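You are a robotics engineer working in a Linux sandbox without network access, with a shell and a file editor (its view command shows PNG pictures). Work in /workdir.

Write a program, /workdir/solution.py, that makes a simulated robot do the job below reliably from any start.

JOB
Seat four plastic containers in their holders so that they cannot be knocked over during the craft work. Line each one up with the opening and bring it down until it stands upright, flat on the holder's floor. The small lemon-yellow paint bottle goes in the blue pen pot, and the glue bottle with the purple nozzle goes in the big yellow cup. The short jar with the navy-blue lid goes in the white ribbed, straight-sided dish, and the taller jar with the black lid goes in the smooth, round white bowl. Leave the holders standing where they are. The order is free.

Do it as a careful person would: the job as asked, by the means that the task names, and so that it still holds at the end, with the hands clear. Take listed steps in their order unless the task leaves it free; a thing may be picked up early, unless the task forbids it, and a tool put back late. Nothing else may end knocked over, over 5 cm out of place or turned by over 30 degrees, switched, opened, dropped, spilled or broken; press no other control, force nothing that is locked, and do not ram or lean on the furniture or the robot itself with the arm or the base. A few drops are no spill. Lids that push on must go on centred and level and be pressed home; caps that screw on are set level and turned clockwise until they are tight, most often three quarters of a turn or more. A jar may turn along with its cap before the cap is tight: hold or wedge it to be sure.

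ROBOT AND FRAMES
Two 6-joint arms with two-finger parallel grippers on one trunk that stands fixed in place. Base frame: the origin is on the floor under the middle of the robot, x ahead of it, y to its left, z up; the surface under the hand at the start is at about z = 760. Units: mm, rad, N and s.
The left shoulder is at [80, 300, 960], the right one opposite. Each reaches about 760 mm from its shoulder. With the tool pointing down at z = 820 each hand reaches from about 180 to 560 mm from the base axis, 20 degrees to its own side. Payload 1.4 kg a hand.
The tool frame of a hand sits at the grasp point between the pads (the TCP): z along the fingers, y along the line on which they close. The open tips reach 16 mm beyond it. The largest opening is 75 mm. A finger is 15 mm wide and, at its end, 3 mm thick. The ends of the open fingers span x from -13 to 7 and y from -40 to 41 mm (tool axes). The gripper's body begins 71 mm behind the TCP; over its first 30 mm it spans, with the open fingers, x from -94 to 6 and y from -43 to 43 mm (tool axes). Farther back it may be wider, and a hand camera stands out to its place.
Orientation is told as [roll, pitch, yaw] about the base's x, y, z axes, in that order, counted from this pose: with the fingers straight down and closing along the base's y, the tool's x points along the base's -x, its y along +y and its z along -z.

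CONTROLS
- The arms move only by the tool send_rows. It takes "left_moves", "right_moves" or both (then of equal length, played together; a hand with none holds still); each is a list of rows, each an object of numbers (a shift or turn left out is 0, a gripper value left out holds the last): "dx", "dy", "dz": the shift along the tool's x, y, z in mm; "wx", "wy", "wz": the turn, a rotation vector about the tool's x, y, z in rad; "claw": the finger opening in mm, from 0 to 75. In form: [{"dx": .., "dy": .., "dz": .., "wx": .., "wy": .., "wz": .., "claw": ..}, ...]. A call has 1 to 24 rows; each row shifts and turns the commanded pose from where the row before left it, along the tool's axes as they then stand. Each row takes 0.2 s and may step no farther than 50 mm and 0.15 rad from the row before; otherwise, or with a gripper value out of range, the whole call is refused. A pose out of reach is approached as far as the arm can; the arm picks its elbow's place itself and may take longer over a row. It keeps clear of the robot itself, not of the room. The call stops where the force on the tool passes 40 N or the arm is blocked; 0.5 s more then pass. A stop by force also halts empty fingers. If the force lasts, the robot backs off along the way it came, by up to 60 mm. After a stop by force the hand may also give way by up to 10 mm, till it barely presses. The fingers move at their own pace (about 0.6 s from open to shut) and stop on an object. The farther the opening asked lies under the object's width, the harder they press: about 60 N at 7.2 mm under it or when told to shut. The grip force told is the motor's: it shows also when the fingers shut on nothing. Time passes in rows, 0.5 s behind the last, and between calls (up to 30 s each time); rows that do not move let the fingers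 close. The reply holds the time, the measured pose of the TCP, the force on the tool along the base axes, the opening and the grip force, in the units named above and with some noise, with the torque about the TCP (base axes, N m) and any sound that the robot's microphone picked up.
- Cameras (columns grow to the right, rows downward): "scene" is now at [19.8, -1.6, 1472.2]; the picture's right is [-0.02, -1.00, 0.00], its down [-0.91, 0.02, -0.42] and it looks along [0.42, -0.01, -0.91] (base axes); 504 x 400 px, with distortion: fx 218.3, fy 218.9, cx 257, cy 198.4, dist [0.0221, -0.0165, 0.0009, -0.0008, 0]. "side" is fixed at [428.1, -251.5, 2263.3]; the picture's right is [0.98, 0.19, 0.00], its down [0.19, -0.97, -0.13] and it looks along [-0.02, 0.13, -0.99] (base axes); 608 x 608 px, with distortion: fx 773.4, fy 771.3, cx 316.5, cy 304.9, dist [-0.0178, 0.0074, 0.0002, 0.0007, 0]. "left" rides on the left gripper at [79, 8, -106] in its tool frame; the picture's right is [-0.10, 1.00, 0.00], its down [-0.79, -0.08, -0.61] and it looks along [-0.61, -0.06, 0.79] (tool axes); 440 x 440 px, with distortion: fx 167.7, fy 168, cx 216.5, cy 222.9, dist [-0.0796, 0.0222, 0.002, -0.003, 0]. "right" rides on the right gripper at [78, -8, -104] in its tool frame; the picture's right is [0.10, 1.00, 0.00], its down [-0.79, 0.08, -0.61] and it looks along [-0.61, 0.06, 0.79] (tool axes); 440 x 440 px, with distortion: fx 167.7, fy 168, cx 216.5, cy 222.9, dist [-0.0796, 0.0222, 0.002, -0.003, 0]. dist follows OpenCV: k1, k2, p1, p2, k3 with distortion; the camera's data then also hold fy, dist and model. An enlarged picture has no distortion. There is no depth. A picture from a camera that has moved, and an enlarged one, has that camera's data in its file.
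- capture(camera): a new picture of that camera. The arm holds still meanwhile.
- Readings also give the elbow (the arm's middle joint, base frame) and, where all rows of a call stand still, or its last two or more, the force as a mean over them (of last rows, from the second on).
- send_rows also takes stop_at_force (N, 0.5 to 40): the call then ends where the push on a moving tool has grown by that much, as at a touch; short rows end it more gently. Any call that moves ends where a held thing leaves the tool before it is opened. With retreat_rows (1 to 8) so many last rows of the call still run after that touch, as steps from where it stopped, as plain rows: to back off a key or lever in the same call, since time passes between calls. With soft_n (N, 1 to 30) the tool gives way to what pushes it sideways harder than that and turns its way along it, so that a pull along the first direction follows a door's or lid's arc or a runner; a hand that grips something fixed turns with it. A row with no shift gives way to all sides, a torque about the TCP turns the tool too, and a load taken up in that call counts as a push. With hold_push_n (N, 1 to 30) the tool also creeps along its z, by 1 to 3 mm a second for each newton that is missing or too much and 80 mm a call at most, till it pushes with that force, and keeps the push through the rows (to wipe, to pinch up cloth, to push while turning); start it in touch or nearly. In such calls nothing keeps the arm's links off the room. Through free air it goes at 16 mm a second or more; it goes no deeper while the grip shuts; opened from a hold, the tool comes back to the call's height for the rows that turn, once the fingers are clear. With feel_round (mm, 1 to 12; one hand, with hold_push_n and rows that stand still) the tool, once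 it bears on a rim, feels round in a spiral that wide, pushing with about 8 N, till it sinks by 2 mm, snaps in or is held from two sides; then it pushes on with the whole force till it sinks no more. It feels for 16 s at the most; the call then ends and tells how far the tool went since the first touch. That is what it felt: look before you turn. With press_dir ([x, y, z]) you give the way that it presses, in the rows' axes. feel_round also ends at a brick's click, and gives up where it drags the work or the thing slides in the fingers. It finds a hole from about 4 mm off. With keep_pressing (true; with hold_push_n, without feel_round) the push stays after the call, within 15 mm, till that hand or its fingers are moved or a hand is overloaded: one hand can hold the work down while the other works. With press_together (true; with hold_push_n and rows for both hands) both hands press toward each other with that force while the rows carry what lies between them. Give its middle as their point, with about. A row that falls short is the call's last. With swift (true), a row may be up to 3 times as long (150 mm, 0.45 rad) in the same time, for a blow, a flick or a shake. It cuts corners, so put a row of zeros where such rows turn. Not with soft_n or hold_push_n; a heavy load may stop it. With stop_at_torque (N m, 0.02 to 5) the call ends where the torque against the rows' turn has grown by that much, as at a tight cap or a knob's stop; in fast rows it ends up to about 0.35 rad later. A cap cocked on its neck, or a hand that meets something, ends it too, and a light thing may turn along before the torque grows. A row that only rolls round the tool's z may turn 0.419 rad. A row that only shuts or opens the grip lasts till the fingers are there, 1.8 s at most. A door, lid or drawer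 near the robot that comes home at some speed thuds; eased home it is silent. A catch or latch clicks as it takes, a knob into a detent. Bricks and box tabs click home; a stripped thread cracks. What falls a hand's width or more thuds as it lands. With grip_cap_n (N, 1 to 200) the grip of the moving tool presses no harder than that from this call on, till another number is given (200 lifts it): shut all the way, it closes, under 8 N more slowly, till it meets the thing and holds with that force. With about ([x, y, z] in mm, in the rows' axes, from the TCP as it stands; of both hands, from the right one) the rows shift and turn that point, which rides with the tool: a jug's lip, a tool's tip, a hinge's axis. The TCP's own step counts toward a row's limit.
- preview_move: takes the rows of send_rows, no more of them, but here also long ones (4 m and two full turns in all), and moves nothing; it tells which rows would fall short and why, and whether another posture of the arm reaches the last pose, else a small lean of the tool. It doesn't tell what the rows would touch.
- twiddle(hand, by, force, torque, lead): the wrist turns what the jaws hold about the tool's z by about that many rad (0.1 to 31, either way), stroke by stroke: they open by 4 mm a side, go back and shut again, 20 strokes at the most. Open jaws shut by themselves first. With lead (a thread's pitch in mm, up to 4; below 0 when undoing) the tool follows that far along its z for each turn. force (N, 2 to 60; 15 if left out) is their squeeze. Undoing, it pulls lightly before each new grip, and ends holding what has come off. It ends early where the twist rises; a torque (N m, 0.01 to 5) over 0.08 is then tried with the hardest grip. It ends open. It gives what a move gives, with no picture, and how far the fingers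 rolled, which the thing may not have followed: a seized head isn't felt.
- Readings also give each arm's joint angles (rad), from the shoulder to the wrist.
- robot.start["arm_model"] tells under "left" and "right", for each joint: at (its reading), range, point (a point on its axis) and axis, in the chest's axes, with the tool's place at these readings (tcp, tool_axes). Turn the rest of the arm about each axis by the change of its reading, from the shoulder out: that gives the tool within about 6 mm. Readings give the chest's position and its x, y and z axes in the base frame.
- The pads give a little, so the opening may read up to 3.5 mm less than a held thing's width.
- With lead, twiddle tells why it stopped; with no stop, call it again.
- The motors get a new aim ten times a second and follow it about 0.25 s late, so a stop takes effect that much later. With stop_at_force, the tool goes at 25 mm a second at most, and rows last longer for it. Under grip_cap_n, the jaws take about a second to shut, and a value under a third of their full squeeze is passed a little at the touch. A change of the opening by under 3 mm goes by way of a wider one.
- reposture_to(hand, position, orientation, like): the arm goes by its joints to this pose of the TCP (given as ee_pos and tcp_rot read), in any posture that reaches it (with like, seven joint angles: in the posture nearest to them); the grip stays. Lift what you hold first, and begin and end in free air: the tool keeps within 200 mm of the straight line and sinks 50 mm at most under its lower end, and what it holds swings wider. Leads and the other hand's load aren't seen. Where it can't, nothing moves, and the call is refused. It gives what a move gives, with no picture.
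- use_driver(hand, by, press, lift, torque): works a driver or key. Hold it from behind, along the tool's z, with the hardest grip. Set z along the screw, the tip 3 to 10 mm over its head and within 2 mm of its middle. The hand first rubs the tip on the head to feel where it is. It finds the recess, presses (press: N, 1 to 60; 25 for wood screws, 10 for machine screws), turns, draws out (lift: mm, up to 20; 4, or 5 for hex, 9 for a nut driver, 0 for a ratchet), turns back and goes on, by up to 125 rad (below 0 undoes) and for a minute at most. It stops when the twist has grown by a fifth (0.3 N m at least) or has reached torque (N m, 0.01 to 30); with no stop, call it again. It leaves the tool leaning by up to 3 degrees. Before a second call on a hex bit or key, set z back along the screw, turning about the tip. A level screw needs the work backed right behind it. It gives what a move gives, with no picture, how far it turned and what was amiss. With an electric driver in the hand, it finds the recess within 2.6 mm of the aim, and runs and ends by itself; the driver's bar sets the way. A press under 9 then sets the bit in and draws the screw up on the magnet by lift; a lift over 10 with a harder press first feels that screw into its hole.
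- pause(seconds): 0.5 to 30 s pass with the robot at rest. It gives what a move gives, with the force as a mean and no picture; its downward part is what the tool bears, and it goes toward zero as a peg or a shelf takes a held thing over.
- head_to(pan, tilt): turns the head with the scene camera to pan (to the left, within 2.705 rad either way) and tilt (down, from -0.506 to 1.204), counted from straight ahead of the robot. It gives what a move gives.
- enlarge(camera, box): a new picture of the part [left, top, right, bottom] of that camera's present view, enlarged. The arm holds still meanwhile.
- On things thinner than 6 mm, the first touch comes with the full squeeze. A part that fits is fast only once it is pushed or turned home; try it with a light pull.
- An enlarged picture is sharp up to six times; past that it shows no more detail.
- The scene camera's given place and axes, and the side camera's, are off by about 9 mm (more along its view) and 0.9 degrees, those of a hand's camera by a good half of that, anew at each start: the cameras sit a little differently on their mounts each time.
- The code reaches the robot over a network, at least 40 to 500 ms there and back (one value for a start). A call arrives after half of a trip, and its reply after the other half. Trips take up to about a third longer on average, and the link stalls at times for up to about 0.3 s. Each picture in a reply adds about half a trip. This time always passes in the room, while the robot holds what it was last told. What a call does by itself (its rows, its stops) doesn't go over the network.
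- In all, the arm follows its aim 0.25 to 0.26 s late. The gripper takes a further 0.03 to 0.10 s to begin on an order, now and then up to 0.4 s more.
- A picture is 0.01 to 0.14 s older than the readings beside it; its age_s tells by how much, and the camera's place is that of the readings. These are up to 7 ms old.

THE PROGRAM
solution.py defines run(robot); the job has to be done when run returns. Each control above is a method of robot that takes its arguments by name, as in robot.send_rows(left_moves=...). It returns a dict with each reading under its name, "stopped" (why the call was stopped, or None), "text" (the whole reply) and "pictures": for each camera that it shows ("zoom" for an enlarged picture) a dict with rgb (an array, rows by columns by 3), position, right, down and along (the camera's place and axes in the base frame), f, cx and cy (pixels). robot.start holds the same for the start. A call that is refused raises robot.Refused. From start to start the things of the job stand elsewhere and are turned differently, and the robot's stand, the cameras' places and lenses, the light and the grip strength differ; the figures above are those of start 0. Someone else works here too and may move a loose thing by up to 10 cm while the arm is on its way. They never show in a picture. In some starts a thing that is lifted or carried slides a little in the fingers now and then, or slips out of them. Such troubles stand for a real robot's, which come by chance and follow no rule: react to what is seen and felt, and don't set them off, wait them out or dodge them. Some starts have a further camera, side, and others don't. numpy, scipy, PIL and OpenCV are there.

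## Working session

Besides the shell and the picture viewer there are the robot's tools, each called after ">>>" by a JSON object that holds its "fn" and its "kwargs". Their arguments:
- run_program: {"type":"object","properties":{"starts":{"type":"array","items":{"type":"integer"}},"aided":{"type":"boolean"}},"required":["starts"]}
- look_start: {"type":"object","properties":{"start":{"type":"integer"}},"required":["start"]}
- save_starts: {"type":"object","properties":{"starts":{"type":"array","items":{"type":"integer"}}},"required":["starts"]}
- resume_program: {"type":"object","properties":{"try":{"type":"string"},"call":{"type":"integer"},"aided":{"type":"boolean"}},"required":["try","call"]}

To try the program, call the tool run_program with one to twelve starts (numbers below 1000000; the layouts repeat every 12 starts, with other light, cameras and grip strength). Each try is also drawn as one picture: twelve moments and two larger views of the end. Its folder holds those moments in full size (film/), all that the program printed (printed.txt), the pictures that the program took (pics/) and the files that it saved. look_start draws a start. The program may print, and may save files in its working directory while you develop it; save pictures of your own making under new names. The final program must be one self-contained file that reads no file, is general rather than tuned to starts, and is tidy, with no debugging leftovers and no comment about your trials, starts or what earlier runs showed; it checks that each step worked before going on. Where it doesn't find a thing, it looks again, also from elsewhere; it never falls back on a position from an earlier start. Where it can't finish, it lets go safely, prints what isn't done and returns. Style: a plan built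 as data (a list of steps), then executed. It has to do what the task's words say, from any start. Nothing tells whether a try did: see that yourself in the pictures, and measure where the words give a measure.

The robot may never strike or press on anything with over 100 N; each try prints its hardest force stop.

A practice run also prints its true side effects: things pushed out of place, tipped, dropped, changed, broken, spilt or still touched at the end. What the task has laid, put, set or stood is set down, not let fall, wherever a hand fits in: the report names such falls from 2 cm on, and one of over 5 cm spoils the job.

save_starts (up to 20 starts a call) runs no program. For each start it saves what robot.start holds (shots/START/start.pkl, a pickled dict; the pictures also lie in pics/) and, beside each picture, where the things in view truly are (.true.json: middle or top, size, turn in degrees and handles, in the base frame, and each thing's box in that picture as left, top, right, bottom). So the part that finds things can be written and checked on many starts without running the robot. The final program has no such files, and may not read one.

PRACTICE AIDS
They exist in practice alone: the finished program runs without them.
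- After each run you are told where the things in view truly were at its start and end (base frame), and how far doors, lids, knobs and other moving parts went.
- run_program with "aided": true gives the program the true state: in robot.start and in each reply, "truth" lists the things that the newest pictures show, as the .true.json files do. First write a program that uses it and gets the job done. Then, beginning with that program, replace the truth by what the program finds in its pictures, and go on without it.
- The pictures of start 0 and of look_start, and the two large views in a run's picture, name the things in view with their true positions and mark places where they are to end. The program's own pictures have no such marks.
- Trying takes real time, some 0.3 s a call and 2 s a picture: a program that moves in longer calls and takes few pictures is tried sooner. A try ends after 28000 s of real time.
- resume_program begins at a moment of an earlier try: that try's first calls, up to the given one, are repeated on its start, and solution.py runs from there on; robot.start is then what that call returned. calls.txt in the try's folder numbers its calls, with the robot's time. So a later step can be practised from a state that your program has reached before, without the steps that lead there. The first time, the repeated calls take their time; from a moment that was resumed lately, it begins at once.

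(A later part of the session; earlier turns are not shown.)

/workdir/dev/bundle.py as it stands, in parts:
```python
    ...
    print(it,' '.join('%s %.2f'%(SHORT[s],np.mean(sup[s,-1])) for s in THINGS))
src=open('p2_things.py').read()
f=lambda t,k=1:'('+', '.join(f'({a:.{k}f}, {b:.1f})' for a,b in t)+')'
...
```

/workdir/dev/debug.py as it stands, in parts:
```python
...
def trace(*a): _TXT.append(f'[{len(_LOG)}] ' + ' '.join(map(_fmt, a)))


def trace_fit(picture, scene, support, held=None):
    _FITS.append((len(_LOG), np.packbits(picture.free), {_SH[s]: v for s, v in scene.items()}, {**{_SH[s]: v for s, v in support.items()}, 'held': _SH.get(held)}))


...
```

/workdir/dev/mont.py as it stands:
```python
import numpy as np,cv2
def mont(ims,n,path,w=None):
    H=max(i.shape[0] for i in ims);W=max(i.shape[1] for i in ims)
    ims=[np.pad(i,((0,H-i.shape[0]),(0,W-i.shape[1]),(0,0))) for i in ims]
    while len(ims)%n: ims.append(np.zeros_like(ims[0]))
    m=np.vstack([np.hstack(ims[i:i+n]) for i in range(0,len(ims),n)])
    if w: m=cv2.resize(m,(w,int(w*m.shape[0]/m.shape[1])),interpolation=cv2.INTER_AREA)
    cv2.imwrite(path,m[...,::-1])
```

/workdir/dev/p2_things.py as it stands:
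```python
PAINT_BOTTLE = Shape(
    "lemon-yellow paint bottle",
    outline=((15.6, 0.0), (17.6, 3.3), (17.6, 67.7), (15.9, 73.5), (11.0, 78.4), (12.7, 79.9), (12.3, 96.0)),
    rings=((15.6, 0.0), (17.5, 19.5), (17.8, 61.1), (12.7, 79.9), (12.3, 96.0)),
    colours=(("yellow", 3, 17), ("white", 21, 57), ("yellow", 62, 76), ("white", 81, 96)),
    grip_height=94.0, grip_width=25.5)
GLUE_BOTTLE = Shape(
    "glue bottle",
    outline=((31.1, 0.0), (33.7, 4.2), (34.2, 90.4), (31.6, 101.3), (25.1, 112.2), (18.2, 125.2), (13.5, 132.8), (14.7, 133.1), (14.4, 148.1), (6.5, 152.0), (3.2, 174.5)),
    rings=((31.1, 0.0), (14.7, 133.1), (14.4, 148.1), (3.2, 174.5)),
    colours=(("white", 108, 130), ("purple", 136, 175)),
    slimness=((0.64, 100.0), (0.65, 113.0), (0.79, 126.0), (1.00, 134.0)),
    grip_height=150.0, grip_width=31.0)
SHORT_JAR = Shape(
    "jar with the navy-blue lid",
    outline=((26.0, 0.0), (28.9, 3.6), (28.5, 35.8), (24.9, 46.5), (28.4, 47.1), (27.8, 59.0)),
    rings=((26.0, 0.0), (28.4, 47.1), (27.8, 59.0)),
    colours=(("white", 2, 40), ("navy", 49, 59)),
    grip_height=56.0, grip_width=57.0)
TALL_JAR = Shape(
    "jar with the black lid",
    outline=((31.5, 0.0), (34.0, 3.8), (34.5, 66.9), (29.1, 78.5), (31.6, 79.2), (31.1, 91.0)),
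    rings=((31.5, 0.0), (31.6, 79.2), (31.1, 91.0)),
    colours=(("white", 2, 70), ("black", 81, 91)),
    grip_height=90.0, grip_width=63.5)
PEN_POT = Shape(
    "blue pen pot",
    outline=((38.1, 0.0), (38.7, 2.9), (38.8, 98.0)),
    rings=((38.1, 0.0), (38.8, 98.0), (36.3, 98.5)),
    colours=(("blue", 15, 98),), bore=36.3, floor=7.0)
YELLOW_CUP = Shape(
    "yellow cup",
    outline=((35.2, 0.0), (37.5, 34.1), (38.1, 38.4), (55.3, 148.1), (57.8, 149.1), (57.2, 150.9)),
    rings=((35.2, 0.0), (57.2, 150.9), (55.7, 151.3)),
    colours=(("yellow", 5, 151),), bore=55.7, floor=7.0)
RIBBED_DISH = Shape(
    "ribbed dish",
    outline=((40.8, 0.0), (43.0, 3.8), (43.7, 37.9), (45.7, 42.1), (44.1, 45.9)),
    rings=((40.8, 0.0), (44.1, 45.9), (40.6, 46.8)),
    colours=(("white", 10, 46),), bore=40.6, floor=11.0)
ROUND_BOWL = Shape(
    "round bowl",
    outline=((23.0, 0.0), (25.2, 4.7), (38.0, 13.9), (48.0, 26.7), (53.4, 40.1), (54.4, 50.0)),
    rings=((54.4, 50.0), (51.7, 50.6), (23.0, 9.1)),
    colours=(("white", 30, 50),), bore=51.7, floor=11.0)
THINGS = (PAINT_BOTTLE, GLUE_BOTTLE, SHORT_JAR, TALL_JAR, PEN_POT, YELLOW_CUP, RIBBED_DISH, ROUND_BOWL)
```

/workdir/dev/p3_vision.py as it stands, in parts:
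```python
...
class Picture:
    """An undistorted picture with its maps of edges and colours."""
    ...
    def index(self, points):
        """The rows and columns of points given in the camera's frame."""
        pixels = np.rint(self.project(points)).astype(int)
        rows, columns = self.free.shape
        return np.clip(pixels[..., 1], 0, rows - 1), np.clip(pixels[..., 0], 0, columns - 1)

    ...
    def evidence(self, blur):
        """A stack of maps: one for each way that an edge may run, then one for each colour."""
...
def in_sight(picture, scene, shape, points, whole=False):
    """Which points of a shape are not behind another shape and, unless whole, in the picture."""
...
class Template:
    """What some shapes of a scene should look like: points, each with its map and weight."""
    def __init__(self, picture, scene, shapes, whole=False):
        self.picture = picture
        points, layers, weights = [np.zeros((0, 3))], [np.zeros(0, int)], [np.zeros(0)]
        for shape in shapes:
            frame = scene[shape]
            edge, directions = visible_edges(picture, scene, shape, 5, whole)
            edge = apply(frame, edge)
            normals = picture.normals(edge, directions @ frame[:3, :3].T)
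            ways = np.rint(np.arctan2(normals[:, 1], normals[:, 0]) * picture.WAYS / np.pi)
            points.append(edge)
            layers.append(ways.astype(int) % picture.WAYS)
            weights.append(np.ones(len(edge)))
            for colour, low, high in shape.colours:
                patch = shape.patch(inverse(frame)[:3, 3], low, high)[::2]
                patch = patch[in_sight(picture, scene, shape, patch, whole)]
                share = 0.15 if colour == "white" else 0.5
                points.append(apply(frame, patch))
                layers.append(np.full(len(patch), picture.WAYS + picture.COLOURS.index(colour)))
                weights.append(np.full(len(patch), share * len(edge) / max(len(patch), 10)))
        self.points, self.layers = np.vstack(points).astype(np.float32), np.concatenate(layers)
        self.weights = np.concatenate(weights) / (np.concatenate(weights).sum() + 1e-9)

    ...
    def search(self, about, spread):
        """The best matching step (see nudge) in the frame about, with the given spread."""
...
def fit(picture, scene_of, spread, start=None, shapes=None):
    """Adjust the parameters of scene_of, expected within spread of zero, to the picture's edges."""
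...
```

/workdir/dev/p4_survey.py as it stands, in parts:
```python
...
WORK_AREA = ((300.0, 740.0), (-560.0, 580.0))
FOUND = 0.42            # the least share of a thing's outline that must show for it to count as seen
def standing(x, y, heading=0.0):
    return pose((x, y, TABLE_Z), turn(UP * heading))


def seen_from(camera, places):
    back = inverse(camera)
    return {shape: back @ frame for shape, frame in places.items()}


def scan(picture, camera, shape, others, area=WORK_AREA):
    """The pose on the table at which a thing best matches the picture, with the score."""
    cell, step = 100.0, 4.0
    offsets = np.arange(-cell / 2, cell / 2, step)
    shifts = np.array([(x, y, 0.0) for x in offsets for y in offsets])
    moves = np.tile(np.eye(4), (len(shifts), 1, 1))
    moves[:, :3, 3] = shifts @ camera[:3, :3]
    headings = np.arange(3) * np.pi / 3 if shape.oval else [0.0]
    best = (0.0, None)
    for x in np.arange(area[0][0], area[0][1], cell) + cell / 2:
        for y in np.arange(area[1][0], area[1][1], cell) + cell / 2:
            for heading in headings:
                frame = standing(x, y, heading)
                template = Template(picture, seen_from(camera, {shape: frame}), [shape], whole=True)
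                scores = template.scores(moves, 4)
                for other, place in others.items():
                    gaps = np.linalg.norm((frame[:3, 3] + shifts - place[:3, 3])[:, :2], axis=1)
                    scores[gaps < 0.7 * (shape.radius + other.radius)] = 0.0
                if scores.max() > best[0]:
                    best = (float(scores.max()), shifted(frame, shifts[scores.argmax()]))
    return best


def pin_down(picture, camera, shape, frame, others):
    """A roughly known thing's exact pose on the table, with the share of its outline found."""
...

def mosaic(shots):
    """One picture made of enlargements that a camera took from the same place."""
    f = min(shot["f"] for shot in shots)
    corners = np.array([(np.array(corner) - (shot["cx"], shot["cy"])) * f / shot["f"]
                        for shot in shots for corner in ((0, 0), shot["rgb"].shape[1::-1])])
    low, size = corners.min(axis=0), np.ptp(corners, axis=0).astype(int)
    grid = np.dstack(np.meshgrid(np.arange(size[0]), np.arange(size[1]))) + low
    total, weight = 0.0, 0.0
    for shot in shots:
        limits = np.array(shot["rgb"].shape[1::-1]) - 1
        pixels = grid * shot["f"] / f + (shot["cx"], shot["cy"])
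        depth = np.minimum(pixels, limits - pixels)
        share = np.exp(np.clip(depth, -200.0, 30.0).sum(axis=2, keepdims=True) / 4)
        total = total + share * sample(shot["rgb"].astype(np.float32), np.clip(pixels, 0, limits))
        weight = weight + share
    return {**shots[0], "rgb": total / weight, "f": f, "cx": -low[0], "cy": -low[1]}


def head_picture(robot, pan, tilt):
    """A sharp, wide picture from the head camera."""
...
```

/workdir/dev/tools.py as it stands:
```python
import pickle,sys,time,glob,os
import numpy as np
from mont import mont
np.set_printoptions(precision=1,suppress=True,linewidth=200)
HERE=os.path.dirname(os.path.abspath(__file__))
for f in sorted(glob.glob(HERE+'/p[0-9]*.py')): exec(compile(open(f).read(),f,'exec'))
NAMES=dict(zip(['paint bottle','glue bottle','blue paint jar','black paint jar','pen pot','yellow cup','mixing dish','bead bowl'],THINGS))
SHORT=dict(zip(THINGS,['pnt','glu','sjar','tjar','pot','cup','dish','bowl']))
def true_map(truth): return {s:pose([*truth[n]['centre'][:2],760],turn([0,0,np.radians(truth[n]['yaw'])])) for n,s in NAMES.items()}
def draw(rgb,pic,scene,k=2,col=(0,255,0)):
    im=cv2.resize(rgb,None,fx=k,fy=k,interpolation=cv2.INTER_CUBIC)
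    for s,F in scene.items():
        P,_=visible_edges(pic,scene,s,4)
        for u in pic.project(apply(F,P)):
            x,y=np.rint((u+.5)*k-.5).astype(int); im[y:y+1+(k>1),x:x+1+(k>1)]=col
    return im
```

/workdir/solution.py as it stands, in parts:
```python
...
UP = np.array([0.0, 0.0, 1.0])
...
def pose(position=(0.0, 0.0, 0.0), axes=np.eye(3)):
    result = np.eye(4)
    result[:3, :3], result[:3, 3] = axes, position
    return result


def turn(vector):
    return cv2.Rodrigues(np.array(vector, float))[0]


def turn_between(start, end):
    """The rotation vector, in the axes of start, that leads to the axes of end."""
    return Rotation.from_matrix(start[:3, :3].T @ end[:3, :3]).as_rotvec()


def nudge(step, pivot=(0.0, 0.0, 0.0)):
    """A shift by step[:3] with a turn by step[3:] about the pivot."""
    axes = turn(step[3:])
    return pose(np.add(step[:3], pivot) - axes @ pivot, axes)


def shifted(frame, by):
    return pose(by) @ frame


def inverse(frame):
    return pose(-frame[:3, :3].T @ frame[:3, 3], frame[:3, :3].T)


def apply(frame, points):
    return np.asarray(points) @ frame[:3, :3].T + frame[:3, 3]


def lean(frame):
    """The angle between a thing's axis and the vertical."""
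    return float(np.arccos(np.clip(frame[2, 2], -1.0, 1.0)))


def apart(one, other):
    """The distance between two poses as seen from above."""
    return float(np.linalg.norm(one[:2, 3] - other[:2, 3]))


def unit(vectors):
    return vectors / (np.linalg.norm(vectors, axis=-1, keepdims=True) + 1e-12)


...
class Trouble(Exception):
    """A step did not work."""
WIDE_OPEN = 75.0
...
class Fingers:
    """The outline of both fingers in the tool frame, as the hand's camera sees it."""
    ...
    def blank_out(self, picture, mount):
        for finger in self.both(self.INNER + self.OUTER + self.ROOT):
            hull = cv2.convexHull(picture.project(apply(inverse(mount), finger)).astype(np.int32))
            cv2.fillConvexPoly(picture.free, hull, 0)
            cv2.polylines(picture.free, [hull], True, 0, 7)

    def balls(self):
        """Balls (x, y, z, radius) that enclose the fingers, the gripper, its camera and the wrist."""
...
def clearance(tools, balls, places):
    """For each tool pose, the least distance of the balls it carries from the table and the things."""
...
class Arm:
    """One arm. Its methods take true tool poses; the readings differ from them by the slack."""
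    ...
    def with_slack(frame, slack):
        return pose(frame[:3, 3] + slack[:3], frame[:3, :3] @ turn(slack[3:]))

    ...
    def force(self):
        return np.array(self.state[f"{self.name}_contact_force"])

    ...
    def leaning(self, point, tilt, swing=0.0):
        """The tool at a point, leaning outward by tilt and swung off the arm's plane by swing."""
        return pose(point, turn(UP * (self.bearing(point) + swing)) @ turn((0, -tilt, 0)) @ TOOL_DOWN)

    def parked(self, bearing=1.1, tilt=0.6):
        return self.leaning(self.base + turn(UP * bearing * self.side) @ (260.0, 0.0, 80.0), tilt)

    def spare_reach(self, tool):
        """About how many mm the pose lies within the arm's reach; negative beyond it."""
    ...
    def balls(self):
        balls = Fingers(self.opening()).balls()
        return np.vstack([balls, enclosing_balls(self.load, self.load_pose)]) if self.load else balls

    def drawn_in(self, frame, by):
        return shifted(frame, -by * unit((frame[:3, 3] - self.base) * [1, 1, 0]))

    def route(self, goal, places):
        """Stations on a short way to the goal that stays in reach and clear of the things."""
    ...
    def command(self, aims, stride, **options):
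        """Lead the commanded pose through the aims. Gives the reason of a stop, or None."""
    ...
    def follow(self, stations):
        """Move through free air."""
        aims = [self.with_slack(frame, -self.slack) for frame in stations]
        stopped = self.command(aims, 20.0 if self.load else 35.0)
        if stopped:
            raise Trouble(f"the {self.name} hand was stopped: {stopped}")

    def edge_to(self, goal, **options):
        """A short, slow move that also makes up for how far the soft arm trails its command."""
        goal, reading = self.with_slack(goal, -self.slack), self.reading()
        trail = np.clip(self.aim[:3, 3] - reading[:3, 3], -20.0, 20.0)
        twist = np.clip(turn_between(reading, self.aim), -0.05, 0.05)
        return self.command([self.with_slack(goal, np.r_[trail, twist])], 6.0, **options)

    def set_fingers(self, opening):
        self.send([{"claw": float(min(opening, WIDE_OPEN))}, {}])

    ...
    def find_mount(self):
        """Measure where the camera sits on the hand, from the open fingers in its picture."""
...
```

>>> {"fn": "run_program", "kwargs": {"starts": [5,8,10,11], "aided": true}}

```text
start 5: the program ran to its end; ended at 14 s after 8 calls; force stops 0; side effects: none; picture: runs/005_start5/film.png
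truly, at the start (base frame, mm): paint bottle middle [399.0, -18.0, 806.0], turned -168.0 degrees; pen pot middle [529.0, -35.0, 809.0], turned 70.0 degrees; blue paint jar middle [430.0, 130.0, 788.0], turned -90.0 degrees; mixing dish middle [562.0, 111.0, 783.0], turned -118.0 degrees; glue bottle middle [386.0, -239.0, 847.0], turned -89.0 degrees; yellow cup middle [475.0, -354.0, 835.0], turned -177.0 degrees; black paint jar middle [445.0, 328.0, 804.0], turned -141.0 degrees; bead bowl middle [568.0, 299.0, 785.0], turned 4.0 degrees; black paint lid middle [445.0, 328.0, 845.0], turned -141.0 degrees; blue paint lid middle [430.0, 130.0, 813.0], turned -90.0 degrees; bottle cap middle [399.0, -18.0, 848.0], turned -168.0 degrees; small wooden heart middle [679.0, 410.0, 763.0], turned -80.0 degrees; pine plaque middle [730.0, 270.0, 766.0], turned -90.0 degrees; wooden star middle [743.0, 476.0, 763.0], turned -70.0 degrees; fine brush middle [749.0, 141.0, 764.0], turned -2.0 degrees; wooden tag middle [810.0, 420.0, 763.0], turned -102.0 degrees
truly, at the end (base frame, mm): paint bottle middle [399.0, -18.0, 806.0], turned -168.0 degrees; pen pot middle [529.0, -35.0, 809.0], turned 70.0 degrees; blue paint jar middle [430.0, 130.0, 788.0], turned -90.0 degrees; mixing dish middle [562.0, 111.0, 783.0], turned -118.0 degrees; glue bottle middle [386.0, -239.0, 847.0], turned -89.0 degrees; yellow cup middle [475.0, -354.0, 835.0], turned -177.0 degrees; black paint jar middle [445.0, 328.0, 804.0], turned -141.0 degrees; bead bowl middle [568.0, 299.0, 785.0], turned 4.0 degrees; black paint lid middle [445.0, 328.0, 845.0], turned -141.0 degrees

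start 8: the program ran to its end; ended at 12 s after 8 calls; force stops 0; side effects: none; picture: runs/005_start8/film.png
truly, at the start (base frame, mm): paint bottle middle [561.0, 46.0, 806.0], turned -157.0 degrees; pen pot middle [483.0, -67.0, 809.0], turned -44.0 degrees; blue paint jar middle [430.0, 180.0, 788.0], turned -90.0 degrees; mixing dish middle [550.0, 159.0, 783.0], turned -15.0 degrees; glue bottle middle [412.0, 35.0, 847.0], turned -15.0 degrees; yellow cup middle [527.0, -252.0, 835.0], turned 58.0 degrees; black paint jar middle [402.0, 345.0, 804.0], turned 144.0 degrees; bead bowl middle [543.0, 421.0, 785.0], turned 102.0 degrees; black paint lid middle [402.0, 345.0, 845.0], turned 144.0 degrees; blue paint lid middle [430.0, 180.0, 813.0], turned -90.0 degrees; bottle cap middle [561.0, 46.0, 848.0], turned -157.0 degrees; small wooden heart middle [679.0, 460.0, 763.0], turned -80.0 degrees; pine plaque middle [730.0, 320.0, 766.0], turned -90.0 degrees; fine brush middle [749.0, 191.0, 764.0], turned -2.0 degrees; wooden star middle [743.0, 526.0, 763.0], turned -70.0 degrees; wide brush middle [760.0, 146.0, 765.0], turned 2.0 degrees
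truly, at the end (base frame, mm): paint bottle middle [561.0, 46.0, 806.0], turned -157.0 degrees; pen pot middle [483.0, -67.0, 809.0], turned -44.0 degrees; blue paint jar middle [430.0, 180.0, 788.0], turned -90.0 degrees; mixing dish middle [550.0, 159.0, 783.0], turned -15.0 degrees; glue bottle middle [412.0, 35.0, 847.0], turned -15.0 degrees; yellow cup middle [527.0, -252.0, 835.0], turned 58.0 degrees; black paint jar middle [402.0, 345.0, 804.0], turned 144.0 degrees; bead bowl middle [543.0, 421.0, 785.0], turned 102.0 degrees; black paint lid middle [402.0, 345.0, 845.0], turned 144.0 degrees

start 10: the program ran to its end; ended at 11 s after 8 calls; force stops 0; side effects: none; picture: runs/005_start10/film.png
truly, at the start (base frame, mm): paint bottle middle [446.0, 20.0, 806.0], turned -152.0 degrees; pen pot middle [599.0, -116.0, 809.0], turned 164.0 degrees; blue paint jar middle [480.0, 130.0, 788.0], turned -90.0 degrees; mixing dish middle [595.0, 69.0, 783.0], turned -174.0 degrees; glue bottle middle [462.0, -124.0, 847.0], turned -125.0 degrees; yellow cup middle [466.0, -295.0, 835.0], turned -9.0 degrees; black paint jar middle [458.0, 283.0, 804.0], turned -21.0 degrees; bead bowl middle [595.0, 237.0, 785.0], turned 20.0 degrees; black paint lid middle [458.0, 283.0, 845.0], turned -21.0 degrees; blue paint lid middle [480.0, 130.0, 813.0], turned -90.0 degrees; bottle cap middle [446.0, 20.0, 848.0], turned -152.0 degrees; small wooden heart middle [729.0, 410.0, 763.0], turned -80.0 degrees; pine plaque middle [780.0, 270.0, 766.0], turned -90.0 degrees; wooden star middle [793.0, 476.0, 763.0], turned -70.0 degrees
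truly, at the end (base frame, mm): paint bottle middle [446.0, 20.0, 806.0], turned -152.0 degrees; pen pot middle [599.0, -116.0, 809.0], turned 164.0 degrees; blue paint jar middle [480.0, 130.0, 788.0], turned -90.0 degrees; mixing dish middle [595.0, 69.0, 783.0], turned -174.0 degrees; glue bottle middle [462.0, -124.0, 847.0], turned -125.0 degrees; yellow cup middle [466.0, -295.0, 835.0], turned -9.0 degrees; black paint jar middle [458.0, 283.0, 804.0], turned -21.0 degrees; bead bowl middle [595.0, 237.0, 785.0], turned 20.0 degrees; black paint lid middle [458.0, 283.0, 845.0], turned -21.0 degrees

start 11: the program ran to its end; ended at 12 s after 8 calls; force stops 0; side effects: none; picture: runs/005_start11/film.png
truly, at the start (base frame, mm): paint bottle middle [393.0, -36.0, 806.0], turned 156.0 degrees; pen pot middle [535.0, -67.0, 809.0], turned -29.0 degrees; blue paint jar middle [430.0, 130.0, 788.0], turned -90.0 degrees; mixing dish middle [544.0, 56.0, 783.0], turned -70.0 degrees; glue bottle middle [403.0, -256.0, 847.0], turned -31.0 degrees; yellow cup middle [537.0, -286.0, 835.0], turned -173.0 degrees; black paint jar middle [427.0, 382.0, 804.0], turned 3.0 degrees; bead bowl middle [603.0, 286.0, 785.0], turned -96.0 degrees; black paint lid middle [427.0, 382.0, 845.0], turned 3.0 degrees; blue paint lid middle [430.0, 130.0, 813.0], turned -90.0 degrees; bottle cap middle [393.0, -36.0, 848.0], turned 156.0 degrees; small wooden heart middle [679.0, 410.0, 763.0], turned -80.0 degrees; pine plaque middle [730.0, 270.0, 766.0], turned -90.0 degrees; wooden star middle [743.0, 476.0, 763.0], turned -70.0 degrees; fine brush middle [749.0, 141.0, 764.0], turned -2.0 degrees; wooden tag middle [810.0, 420.0, 763.0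], turned -102.0 degrees
truly, at the end (base frame, mm): paint bottle middle [393.0, -36.0, 806.0], turned 156.0 degrees; pen pot middle [535.0, -67.0, 809.0], turned -29.0 degrees; blue paint jar middle [430.0, 130.0, 788.0], turned -90.0 degrees; mixing dish middle [544.0, 56.0, 783.0], turned -70.0 degrees; glue bottle middle [403.0, -256.0, 847.0], turned -31.0 degrees; yellow cup middle [537.0, -286.0, 835.0], turned -173.0 degrees; black paint jar middle [427.0, 382.0, 804.0], turned 3.0 degrees; bead bowl middle [603.0, 286.0, 785.0], turned -96.0 degrees; black paint lid middle [427.0, 382.0, 845.0], turned 3.0 degrees
```

```bash
cd /workdir/dev; cat ../runs/005*/trace.txt; cat > t2.py <<'E'
from tools import *
ims=[]
for d in sorted(glob.glob('../runs/005*')):
    st,L,_=pickle.load(open(d+'/log.pkl','rb'))
    shots=[r['pictures']['zoom'] for n,k,r in L[-3:]]
    T={t['name']:t for r in [st]+[l[2] for l in L] for t in r.get('truth',[])};M=true_map(T)
    t0=time.time();m=mosaic(shots);pic=Picture(m);found={}
    for s in [YELLOW_CUP,PEN_POT,GLUE_BOTTLE,PAINT_BOTTLE,TALL_JAR,SHORT_JAR,ROUND_BOWL,RIBBED_DISH]:
        sc,F=scan(pic,pic.camera,s,{});su,F=pin_down(pic,pic.camera,s,F,found)
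        sc2,F2=scan(pic,pic.camera,s,{s:M[s]});su2,F2=pin_down(pic,pic.camera,s,F2,{})
        found[s]=F;print(SHORT[s],'%.2f %.2f'%(sc,su),(F-M[s])[:2,3],'second %.2f %.2f'%(sc2,su2),F2[:2,3])
    print(time.time()-t0,m['f'],m['rgb'].shape)
    ims.append(draw(m['rgb'].astype(np.uint8),pic,seen_from(pic.camera,found),1))
mont(ims[:2],1,'../v/a.png')
E
python3 t2.py
```

```text
[2] mount left [-6.8 -1.7  0.3] [ 0.3  0.2 -0. ] 0.85
[4] mount right [ 6.5 -0.8  8.7] [ 0.2 -0.2 -0.2] 0.88
[2] mount left [-3.2 -0.1  0.4] [-0.2 -0.1 -0.1] 0.88
[4] mount right [5.1 4.  1.1] [-0.5 -0.2 -0.1] 0.86
[2] mount left [ 2.3 -4.8 -4.2] [-1.  -0.  -0.2] 0.85
[4] mount right [-2.8  1.   0.5] [ 0.  -0.1  0.1] 0.86
[2] mount left [ -0.9   0.7 -13.3] [-0.2 -0.2 -0.5] 0.80
[4] mount right [-1.8  3.7  3.4] [-0.7 -0.4 -0.3] 0.85
cup 0.75 0.56 [ 3.  20.2] second 0.31 0.24 [714.1 230.1]
pot 0.68 0.66 [ 3.2 19.8] second 0.35 0.49 [552.7  80.7]
glu 0.68 0.71 [ 3.7 18.1] second 0.37 0.40 [692.9  71. ]
pnt 0.54 0.00 [  86. -380.] second 0.54 0.17 [ 526.3 -361.4]
tjar 0.79 0.75 [ 1.6 16.4] second 0.57 0.34 [427.1 -96.4]
sjar 0.78 0.82 [ 2.1 17. ] second 0.53 0.19 [ 755.9 -116.8]
bowl 0.74 0.71 [ 0.7 17.3] second 0.55 0.27 [570.3  62.7]
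dish 0.70 0.72 [ 1.3 18.2] second 0.53 0.33 [610.9 257.2]
13.185555219650269 663.0 (396, 1228, 3)
cup 0.73 0.52 [-4.   7.6] second 0.35 0.17 [ 609.3 -347.2]
pot 0.68 0.63 [-3.2  3. ] second 0.34 0.47 [501.1  55.3]
glu 0.60 0.63 [-1.3  4.4] second 0.36 0.36 [664.7  63.7]
pnt 0.53 0.04 [ 215.4 -330.8] second 0.53 0.11 [ 607.9 -372.6]
tjar 0.79 0.74 [-4.1 -0.9] second 0.60 0.33 [ 802.1 -434.2]
sjar 0.77 0.72 [-3.3  0.5] second 0.50 0.21 [ 696.4 -138.6]
bowl 0.71 0.70 [-5.2  0.2] second 0.50 0.29 [519.5  73.2]
dish 0.69 0.68 [-4.2  2.2] second 0.53 0.42 [574.2 -69.6]
12.540021896362305 662.4 (396, 1227, 3)
cup 0.68 0.37 [-8.7 32.6] second 0.29 0.30 [ 748.3 -332.5]
pot 0.66 0.56 [-12.7  19.9] second 0.35 0.56 [506.  117.8]
glu 0.61 0.48 [-9.6 25.6] second 0.36 0.36 [648.1  78.7]
pnt 0.52 0.00 [ 125. -394.] second 0.52 0.14 [ 520. -413.]
tjar 0.78 0.59 [-13.7  10.5] second 0.62 0.35 [ 790.  -408.9]
sjar 0.75 0.59 [-11.4  14.6] second 0.49 0.32 [ 632.4 -157.1]
bowl 0.68 0.51 [-20.3  10.5] second 0.53 0.29 [524.2 108.4]
dish 0.69 0.57 [-15.2  16.7] second 0.51 0.29 [562.  317.6]
10.75939655303955 658.7 (396, 1221, 3)
cup 0.75 0.70 [ 1.7 -9. ] second 0.34 0.24 [ 631.1 -298.7]
pot 0.65 0.56 [ 1.7 -5.7] second 0.35 0.47 [516.4 143.5]
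glu 0.67 0.67 [ 2.6 -4. ] second 0.35 0.37 [674.2  99.1]
pnt 0.54 0.00 [  43.4 -392.8] second 0.54 0.09 [ 606.8 -352.1]
tjar 0.76 0.77 [5.5 0.8] second 0.58 0.24 [ 608.9 -196.5]
sjar 0.76 0.74 [ 3.7 -1.8] second 0.50 0.27 [ 728.9 -107.7]
bowl 0.70 0.72 [7.7 0.1] second 0.50 0.30 [530.2 157.2]
dish 0.70 0.69 [ 4.  -3.4] second 0.56 0.52 [523.2 -79.4]
9.132707357406616 661.7 (396, 1228, 3)
```

View /workdir/v/a.png

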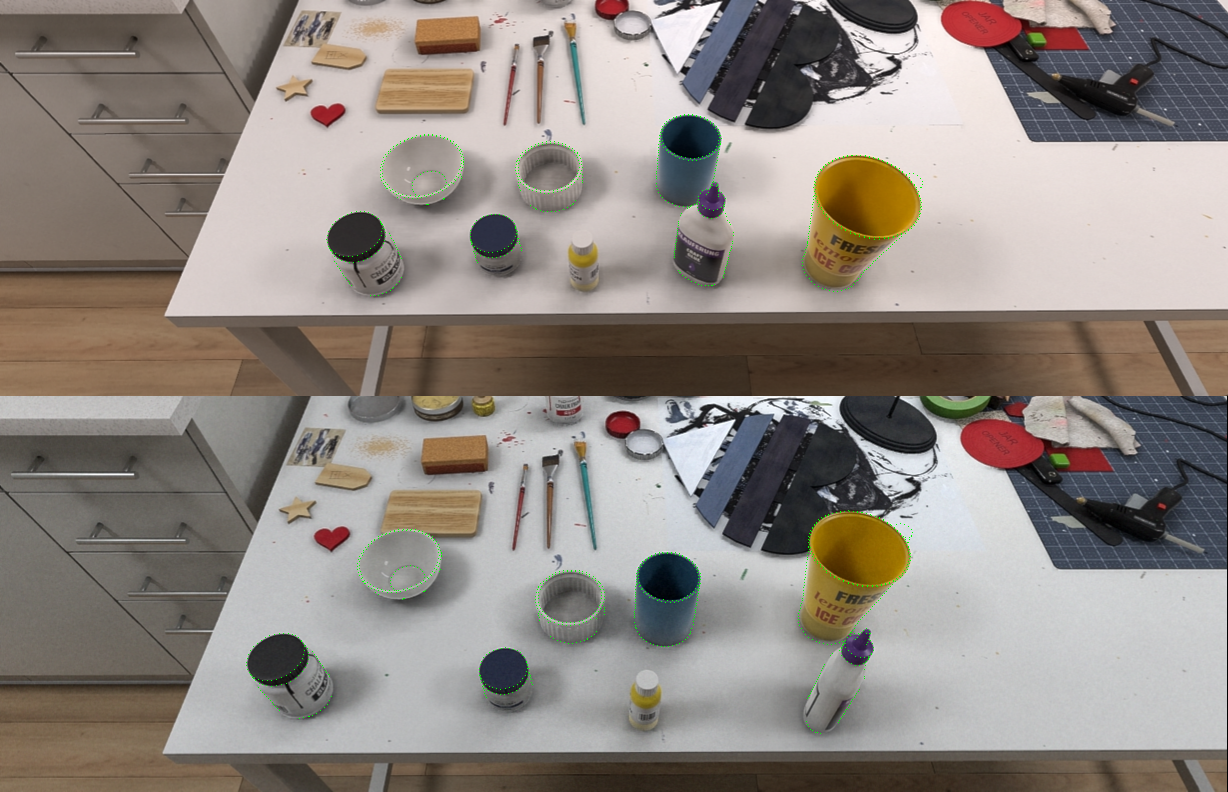

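```bash
cd /workdir/dev; python3 - <<'E'
s=open('p4_survey.py').read()
a=s.index('def scan(');b=s.index('def mosaic(')
s=s[:a]+'''def colour_match(picture, scene, shape):
    """How well the visible parts of a shape have their colours, from 0 to 1."""
    shares = []
    for colour, low, high in shape.colours:
        patch = shape.patch(inverse(scene[shape])[:3, 3], low, high)
        patch = apply(scene[shape], patch[in_sight(picture, scene, shape, patch)])
        if len(patch) >= 10:
            layer = picture.evidence(2)[picture.WAYS + picture.COLOURS.index(colour)]
            shares.append(float(layer[picture.index(patch)].mean()))
    return min(shares, default=0.0)


def scan(picture, camera, shape, others, area):
    """The poses on the table at which a thing best matches the picture, the best first."""
    cell, step = 100.0, 3.5
    offsets = np.arange(-cell / 2, cell / 2, step)
    shifts = np.array([(x, y, 0.0) for x in offsets for y in offsets])
    moves = np.tile(np.eye(4), (len(shifts), 1, 1))
    moves[:, :3, 3] = shifts @ camera[:3, :3]
    matches = []
    for x in np.arange(*area[0], cell) + cell / 2:
        for y in np.arange(*area[1], cell) + cell / 2:
            frame = standing(x, y, 0.8)
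            template = Template(picture, seen_from(camera, {shape: frame}), [shape], whole=True)
            scores = template.scores(moves, 4)
            for other, place in others.items():
                gaps = np.linalg.norm((frame[:3, 3] + shifts - place[:3, 3])[:, :2], axis=1)
                scores[gaps < 0.7 * (shape.radius + other.radius)] = 0.0
            matches.append((scores.max(), shifted(frame, shifts[scores.argmax()])))
    return [frame for _, frame in sorted(matches, key=lambda match: -match[0])[:5]]


def pin_down(picture, camera, shape, guesses, others):
    """The exact pose of a thing that is near one of the guessed poses, or None."""
    spread = np.array([4.0, 4.0, 0.01, 1e-4, 1e-4, 0.25 if shape.oval else 1e-4])
    best, best_merit = None, 0.0
    for guess in guesses:
        def scene_of(step):
            return seen_from(camera, {**others, shape: guess @ nudge(step)})
        result = fit(picture, scene_of, spread, shapes=[shape])
        support, colour = result.support.get(shape, 0.0), colour_match(picture, scene_of(result.values), shape)
        if support > 0.75 * FOUND and colour > 0.3 and support * (0.5 + colour) > best_merit:
            best, best_merit = guess @ nudge(result.values), support * (0.5 + colour)
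    return best


def locate(picture, camera, shape, others, area):
    """The pose of a thing that stands somewhere in the area, or None."""
    guesses = scan(picture, camera, shape, others, area)
    if shape.oval:
        guesses = [guess @ pose(axes=turn(UP * heading))
                   for guess in guesses[:2] for heading in np.arange(8) * np.pi / 8]
    return pin_down(picture, camera, shape, guesses, others)


def adjust(picture, camera_of, spread, start, places, in_hand=None):
    """Fit a camera's six parameters together with the things' places.

    Gives the parameters, the places and how much of each thing's outline was found.
    """
    def places_of(values):
        return {shape: frame @ nudge((x, y, 0.0, 0.0, 0.0, heading))
                for (shape, frame), (x, y, heading) in zip(places.items(), values[6:].reshape(-1, 3))}

    def scene_of(values):
        return {**seen_from(camera_of(values[:6]), places_of(values)), **(in_hand or {})}

    leeway = np.ravel([(1.5, 1.5, 0.1 if shape.oval else 1e-4) for shape in places])
    result = fit(picture, scene_of, np.r_[spread, leeway], np.r_[start, 0 * leeway], list(places))
    return result.values[:6], places_of(result.values), result.support


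'''+s[b:]
s=s.replace("def adjust(picture, camera_of, spread, start, places, in_hand=None):","def adjust(picture, camera_of, spread, start, places, play, in_hand=None):").replace("(1.5, 1.5, 0.1 if","(play, play, 0.1 if")
open('p4_survey.py','w').write(s)
s=open('p3_vision.py').read()
s=s.replace('share = 0.15 if colour == "white" else 0.5','share = (0.3 if colour == "white" else 0.7) / len(shape.colours)')
open('p3_vision.py','w').write(s)
s=open('p2_things.py').read()
for a,b in [("94.0","89.0"),("150.0","143.0"),("56.0","51.0"),("90.0","85.0")]: s=s.replace("grip_height="+a,"grip_height="+b)
s=s.replace("grip_width=31.0","grip_width=29.5")
s=s.replace("ROUND_BOWL)\n","ROUND_BOWL)\nHOLDER_OF = {GLUE_BOTTLE: YELLOW_CUP, PAINT_BOTTLE: PEN_POT, TALL_JAR: ROUND_BOWL, SHORT_JAR: RIBBED_DISH}\n")
open('p2_things.py','w').write(s)
E
cat > p6_job.py <<'E'
# ---------------------------------------------------------------- the steps of the job

PAD = np.array([0.0, 0.0, 7.0])     # where, in the tool frame, a container's axis passes the pads
HEAD_VIEWS = ((0.0, 0.95), (0.35, 1.0), (-0.35, 1.0))
HOVER, OVER_RIM = 35.0, 20.0


@dataclass
class Grip:
    """How a container is to be held: by which arm, and how the tool leans and is swung."""
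    arm: Arm
    tilt: float
    swing_from: float
    swing_to: float
    cost: float


def holding(arm, container, foot, tilt, swing):
    """The tool's pose when it grips a container that stands at foot."""
    return arm.leaning(foot + UP * container.grip_height, tilt, swing) @ pose(-PAD)


def without(places, *shapes):
    return {shape: frame for shape, frame in places.items() if shape not in shapes}


class Job:
    """What is known of the table, and the steps that a plan is made of."""

    def __init__(self, robot):
        self.robot = robot
        self.arms = [Arm(robot, "left"), Arm(robot, "right")]
        self.places = {}
        self.head_error = np.zeros(6)
        self.grip = None
        self.seated = set()

    # Looking.

    def survey_from(self, pan, tilt):
        picture = head_picture(self.robot, pan, tilt)
        spread = np.array([0.01, 0.01, 10.0, 0.015, 0.015, 1e-5])

        def camera_of(change):
            return nudge(self.head_error + change, picture.camera[:3, 3]) @ picture.camera

        found = {}
        for _ in range(2):
            camera = camera_of(0.0)
            for shape in sorted(set(THINGS) - set(found), key=lambda shape: -shape.height * shape.radius):
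                known = [self.places[shape]] if shape in self.places else []
                others = without({**self.places, **found}, shape)
                frame = pin_down(picture, camera, shape, known, others)
                if frame is None:
                    frame = locate(picture, camera, shape, found, WORK_AREA)
                if frame is not None:
                    found[shape] = frame
            change, found, support = adjust(picture, camera_of, spread, np.zeros(6), found, 20.0)
            trace_fit(picture, {}, {})
            self.head_error = self.head_error + change
            found = {shape: frame for shape, frame in found.items() if support.get(shape, 0.0) > FOUND}
            trace("survey", self.head_error[2], np.degrees(self.head_error[3:5]), support)
            if len(found) == len(THINGS):
                break
        trace("  at", {s: f[:2, 3] for s, f in found.items()})
        return found

    def survey(self):
        """Map the table with the head camera."""
        found = {}
        for pan, tilt in HEAD_VIEWS:
            found.update(self.survey_from(pan, tilt))
            self.places.update(found)
            if len(found) == len(THINGS):
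                break
        self.places = found

    def see_load(self, arm, picture):
        """Measure how the held container sits in the fingers."""
        load, tool = arm.load, inverse(arm.mount)
        around = seen_from(arm.tool() @ arm.mount, self.places)

        def scene_of(step):
            return {**around, load: tool @ nudge(step) @ arm.load_pose}

        spread = np.array([6.0, 2.0, 6.0, 0.05, 0.12, 0.05])
        stayed = fit(picture, scene_of, spread / 6, shapes=[load])
        start = Template(picture, scene_of(np.zeros(6)), [load]).search(tool, spread)
        slid = fit(picture, scene_of, spread, start, [load])
        result = slid if slid.support.get(load, 0.0) > stayed.support.get(load, 0.0) + 0.03 else stayed
        colour = colour_match(picture, scene_of(result.values), load)
        trace("  load", "slid" if result is slid else "stay", result.values[:3], np.degrees(result.values[3:]), result.support, colour)
        if result.support.get(load, 0.0) < FOUND or colour < 0.3:
            raise Trouble(f"the {load.name} is not seen in the hand")
        arm.load_pose = nudge(result.values) @ arm.load_pose

    def see_table(self, arm, picture):
        """Measure the hand's true pose from the things in view. Gives how well each one showed."""
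        reading = picture.camera @ inverse(arm.told_mount)
        tool = arm.with_slack(reading, arm.slack)
        in_hand = {arm.load: inverse(arm.mount) @ arm.load_pose} if arm.load else {}
        if arm.last_look is None:
            spread = np.repeat([16.0, 0.06], 3)
        else:
            travel = np.linalg.norm((tool - arm.last_look)[:3, 3])
            spread = np.repeat([7.0, 0.03], 3) * min(1.0, 0.2 + travel / 200)

        def camera_of(change):
            return arm.with_slack(reading, arm.slack + change) @ arm.mount

        template = Template(picture, {**seen_from(camera_of(0.0), self.places), **in_hand}, self.places)
        step = template.search(inverse(arm.mount), spread)
        results = [adjust(picture, camera_of, spread, start, self.places, 1.5, in_hand)
                   for start in (np.zeros(6), -np.r_[tool[:3, :3] @ step[:3], step[3:]])]
        change, places, support = max(results, key=lambda result: sum(share ** 2 for share in result[2].values())
                                      - 0.005 * np.sum((result[0] / spread) ** 2))
        trace("  table", arm.slack[:3] + change[:3], np.degrees(arm.slack[3:] + change[3:]), support)
        trace_fit(picture, {**seen_from(camera_of(change), places), **in_hand}, {**support, **{s: 1.0 for s in in_hand}}, arm.load)
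        seen = [shape for shape in support if support[shape] > FOUND]
        if not seen or np.any(abs(change) > 5 * spread):
            return dict.fromkeys(support, 0.0)
        arm.slack, arm.last_look = arm.slack + change, tool
        self.places.update({shape: places[shape] for shape in seen})
        return support

    def look(self, wanted):
        """Take a picture from the working hand and bring what is known up to date."""
        arm = self.grip.arm
        picture = arm.picture()
        Fingers(arm.opening()).blank_out(picture, arm.mount)
        if arm.load:
            self.see_load(arm, picture)
        if self.see_table(arm, picture).get(wanted, 0.0) > FOUND:
            return
        area = [(middle - 150.0, middle + 150.0) for middle in self.places[wanted][:2, 3]]
        frame = locate(picture, arm.tool() @ arm.mount, wanted, without(self.places, wanted), area)
        trace("  relocated", wanted, None if frame is None else frame[:3, 3])
        if frame is not None:
            self.places[wanted] = frame
        if frame is None or self.see_table(arm, picture).get(wanted, 0.0) <= FOUND:
            raise Trouble(f"the {wanted.name} is not where it was")

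    # Moving.

    def clear_view(self):
        """Raise both hands and swing them aside; measure how their cameras sit."""
        for arm in self.arms:
            arm.follow([arm.drawn_in(shifted(arm.tool(), UP * 105.0), 8.0), arm.parked()])
            if not arm.find_mount():
                arm.follow([arm.parked(0.0, 1.1)])
                arm.find_mount()
                arm.follow([arm.parked()])

    def best_grip(self, container):
        holder = HOLDER_OF[container]
        start = self.places[container][:3, 3]
        seat = self.places[holder][:3, 3] + UP * holder.floor
        ends = ((start, 70.0, WIDE_OPEN, without(self.places, container)),
                (seat, holder.height - holder.floor + OVER_RIM + 10.0, container.grip_width + 15.0,
                 without(self.places, container, holder)))
        swings = np.radians(np.arange(-60, 61, 10))
        grips = []
        for arm in self.arms:
            for tilt in np.radians(np.arange(25, 66, 5)):
                costs = np.zeros((2, len(swings)))
                for end, (foot, rise, opening, others) in enumerate(ends):
                    tools = [holding(arm, container, foot, tilt, swing) for swing in swings]
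                    gaps = clearance(tools, Fingers(opening).balls(), others)
                    spare = np.array([min(arm.spare_reach(tool), arm.spare_reach(shifted(tool, UP * rise)))
                                      for tool in tools])
                    costs[end] = (np.maximum(35.0 - gaps, 0.0) ** 2 + np.maximum(25.0 - spare, 0.0) ** 2
                                  + 300 * swings ** 2 + 1000 * (tilt - 0.65) ** 2)
                    costs[end, (gaps < 3.0) | (spare < 0.0)] = np.inf
                grips.append(Grip(arm, tilt, *swings[costs.argmin(axis=1)], costs.min(axis=1).sum()))
        return min(grips, key=lambda grip: grip.cost)

    def choose_grip(self, container):
        for shape in (container, HOLDER_OF[container]):
            if shape not in self.places:
                raise Trouble(f"the {shape.name} was not found")
        self.grip = g = self.best_grip(container)
        trace("grip", g.arm.name, np.degrees([g.tilt, g.swing_from, g.swing_to]), g.cost)
        if np.isinf(self.grip.cost):
            raise Trouble(f"no hand has room and reach to take the {container.name} to its holder")

    def at_container(self, container, rise):
        foot = self.places[container][:3, 3] + UP * rise
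        return holding(self.grip.arm, container, foot, self.grip.tilt, self.grip.swing_from)

    def at_holder(self, container, height):
        """The tool's pose with the held container upright over the holder's middle."""
        arm, foot = self.grip.arm, self.places[HOLDER_OF[container]][:3, 3] + UP * height
        axes = holding(arm, container, foot, self.grip.tilt, self.grip.swing_to)[:3, :3]
        hanging = pose(axes=axes) @ arm.load_pose
        axes = turn(unit(np.cross(hanging[:3, 2], UP)) * lean(hanging)) @ axes
        return pose(foot - axes @ arm.load_pose[:3, 3], axes)

    def travel(self, goal_of, wanted):
        """Go to a pose near a thing, and follow the thing if it has been moved meanwhile."""
        arm = self.grip.arm
        for _ in range(4):
            expected = self.places[wanted]
            arm.follow(arm.route(goal_of(), self.places))
            self.look(wanted)
            if apart(expected, self.places[wanted]) < 12.0:
                return
        raise Trouble(f"the {wanted.name} keeps moving")

    def line_up(self, goal_of, wanted, tolerance, limit):
        """Edge to a pose near a thing, looking after every move."""
        arm, expected = self.grip.arm, self.places[wanted]
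        for _ in range(5):
            stopped = arm.edge_to(goal_of(), stop_at_force=15.0)
            self.look(wanted)
            if apart(expected, self.places[wanted]) > 12.0:
                raise Trouble(f"the {wanted.name} has moved")
            point = arm.load_pose[:3, 3] if arm.load else PAD
            miss = apply(arm.tool(), point) - apply(goal_of(), point)
            trace(" miss", miss, np.degrees(turn_between(goal_of(), arm.tool())), arm.force(), arm.opening())
            error = max(np.linalg.norm(miss[:2]), abs(miss[2]) / 1.5)
            if error < tolerance:
                return
        if error > limit:
            raise Trouble(f"the hand does not line up with the {wanted.name}")

    def approach(self, container):
        arm = self.grip.arm
        self.travel(lambda: arm.drawn_in(self.at_container(container, HOVER + 45.0), 45.0), container)
        self.line_up(lambda: self.at_container(container, HOVER), container, 2.5, 4.0)

    def grasp(self, container):
        arm = self.grip.arm
        self.line_up(lambda: self.at_container(container, 0.0), container, 1.5, 3.5)
        arm.set_fingers(0.0)
        trace(" closed", arm.opening(), arm.state[arm.name + "_grasp_force"])
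        if abs(arm.opening() - container.grip_width) > 6.0:
            raise Trouble(f"the fingers did not close on the {container.name}")
        arm.load, arm.load_pose = container, inverse(arm.tool()) @ self.places.pop(container)

    def lift(self, container):
        arm = self.grip.arm
        arm.edge_to(shifted(arm.tool(), UP * 25.0))
        picture = arm.picture()
        Fingers(arm.opening()).blank_out(picture, arm.mount)
        self.see_load(arm, picture)
        self.see_table(arm, picture)

    def carry(self, container):
        holder = HOLDER_OF[container]
        self.travel(lambda: self.at_holder(container, holder.height + OVER_RIM), holder)
        self.line_up(lambda: self.at_holder(container, holder.height + 10.0), holder, 2.5, 5.0)

    def lower(self, container):
        arm, holder = self.grip.arm, HOLDER_OF[container]
        for height in np.arange(holder.floor + 8.0, holder.height - 20.0, 45.0)[::-1]:
            self.line_up(lambda: self.at_holder(container, height), holder, 2.0, 5.0)
        for i in range(14):
            arm.command([shifted(arm.aim, -2.0 * UP)], 6.0)
            trace("  probe", (arm.tool() @ arm.load_pose)[:3, 3] - self.places[holder][:3, 3], (arm.aim - arm.reading())[:3, 3], arm.force())
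            if arm.force()[2] > 8.0:
                break
        self.look(holder)

    def release(self, container):
        arm = self.grip.arm
        self.places[container] = arm.tool() @ arm.load_pose
        arm.set_fingers(container.grip_width + 14.0)
        arm.load = None
        arm.edge_to(shifted(arm.tool(), UP * 40.0))
        self.look(HOLDER_OF[container])

    def withdraw(self, container):
        arm = self.grip.arm
        arm.set_fingers(WIDE_OPEN)
        arm.follow(arm.route(arm.parked(), self.places))


def run(robot):
    job = Job(robot)
    job.clear_view()
    for container in HOLDER_OF:
        job.survey()
        for step in ("choose_grip", "approach", "grasp", "lift", "carry", "lower", "release", "withdraw"):
            trace(step.upper(), container)
            getattr(job, step)(container)
    job.survey()
E
cat > mk.sh <<'E'
cd /workdir/dev; cat p[0-9]*.py debug.py > ../solution.py; python3 -m py_compile ../solution.py
E
sh mk.sh
```

```text
(no output)
```

>>> {"fn": "run_program", "kwargs": {"starts": [0], "aided": true}}

```text
start 0: the program crashed; ended at 92 s after 64 calls; force stops 0; side effects: wood glue is still touched; picture: runs/006_start0/film.png
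truly, at the start (base frame, mm): paint bottle middle [423.0, 22.0, 806.0], turned 131.0 degrees; pen pot middle [552.0, -121.0, 809.0], turned 76.0 degrees; blue paint jar middle [430.0, 130.0, 788.0], turned -90.0 degrees; mixing dish middle [549.0, 76.0, 783.0], turned 47.0 degrees; glue bottle middle [390.0, -71.0, 847.0], turned 177.0 degrees; yellow cup middle [514.0, -398.0, 835.0], turned 78.0 degrees; black paint jar middle [408.0, 361.0, 804.0], turned -92.0 degrees; bead bowl middle [575.0, 293.0, 785.0], turned -85.0 degrees; black paint lid middle [408.0, 361.0, 845.0], turned -92.0 degrees; blue paint lid middle [430.0, 130.0, 813.0], turned -90.0 degrees; bottle cap middle [423.0, 22.0, 848.0], turned 131.0 degrees; small wooden heart middle [679.0, 410.0, 763.0], turned -80.0 degrees; pine plaque middle [730.0, 270.0, 766.0], turned -90.0 degrees; wooden star middle [743.0, 476.0, 763.0], turned -70.0 degrees; fine brush middle [749.0, 141.0, 764.0], turned -2.0 degrees; slatted wooden heart middle [829.0, -218.0, 764.0], turned 154.0 degrees
truly, at the end (base frame, mm): paint bottle middle [423.0, 22.0, 806.0], turned 131.0 degrees; pen pot middle [552.0, -121.0, 809.0], turned 76.0 degrees; blue paint jar middle [430.0, 130.0, 788.0], turned -90.0 degrees; mixing dish middle [549.0, 76.0, 783.0], turned 47.0 degrees; glue bottle middle [528.0, -400.0, 883.0], turned 130.0 degrees; yellow cup middle [532.0, -400.0, 835.0], turned 74.0 degrees; black paint jar middle [408.0, 361.0, 804.0], turned -92.0 degrees; bead bowl middle [575.0, 293.0, 785.0], turned -85.0 degrees; black paint lid middle [408.0, 361.0, 845.0], turned -92.0 degrees; paint-stained paper middle [837.0, -313.0, 760.0], its own corners [[660.0, -81.0, 760.0], [660.0, -545.0,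 760.0], [1015.0, -544.0, 760.0], [1015.0, -81.0, 760.0]], 100% lying open; slatted wooden heart middle [829.0, -218.0, 764.0], turned 154.0 degrees; emery board middle [757.0, -698.0, 764.0], turned -154.0 degrees; bottle cap middle [423.0, 22.0, 848.0], turned 131.0 degrees
Traceback (most recent call last):
  File "solution.py", line 1135, in run
    try: _run(_Rec(robot))
         ~~~~^^^^^^^^^^^^^
  File "solution.py", line 1085, in run
    getattr(job, step)(container)
    ~~~~~~~~~~~~~~~~~~^^^^^^^^^^^
  File "solution.py", line 1056, in lower
    self.line_up(lambda: self.at_holder(container, height), holder, 2.0, 5.0)
    ~~~~~~~~~~~~^^^^^^^^^^^^^^^^^^^^^^^^^^^^^^^^^^^^^^^^^^^^^^^^^^^^^^^^^^^^^
  File "solution.py", line 1016, in line_up
    raise Trouble(f"the {wanted.name} has moved")
<run_path>.Trouble: the yellow cup has moved
```

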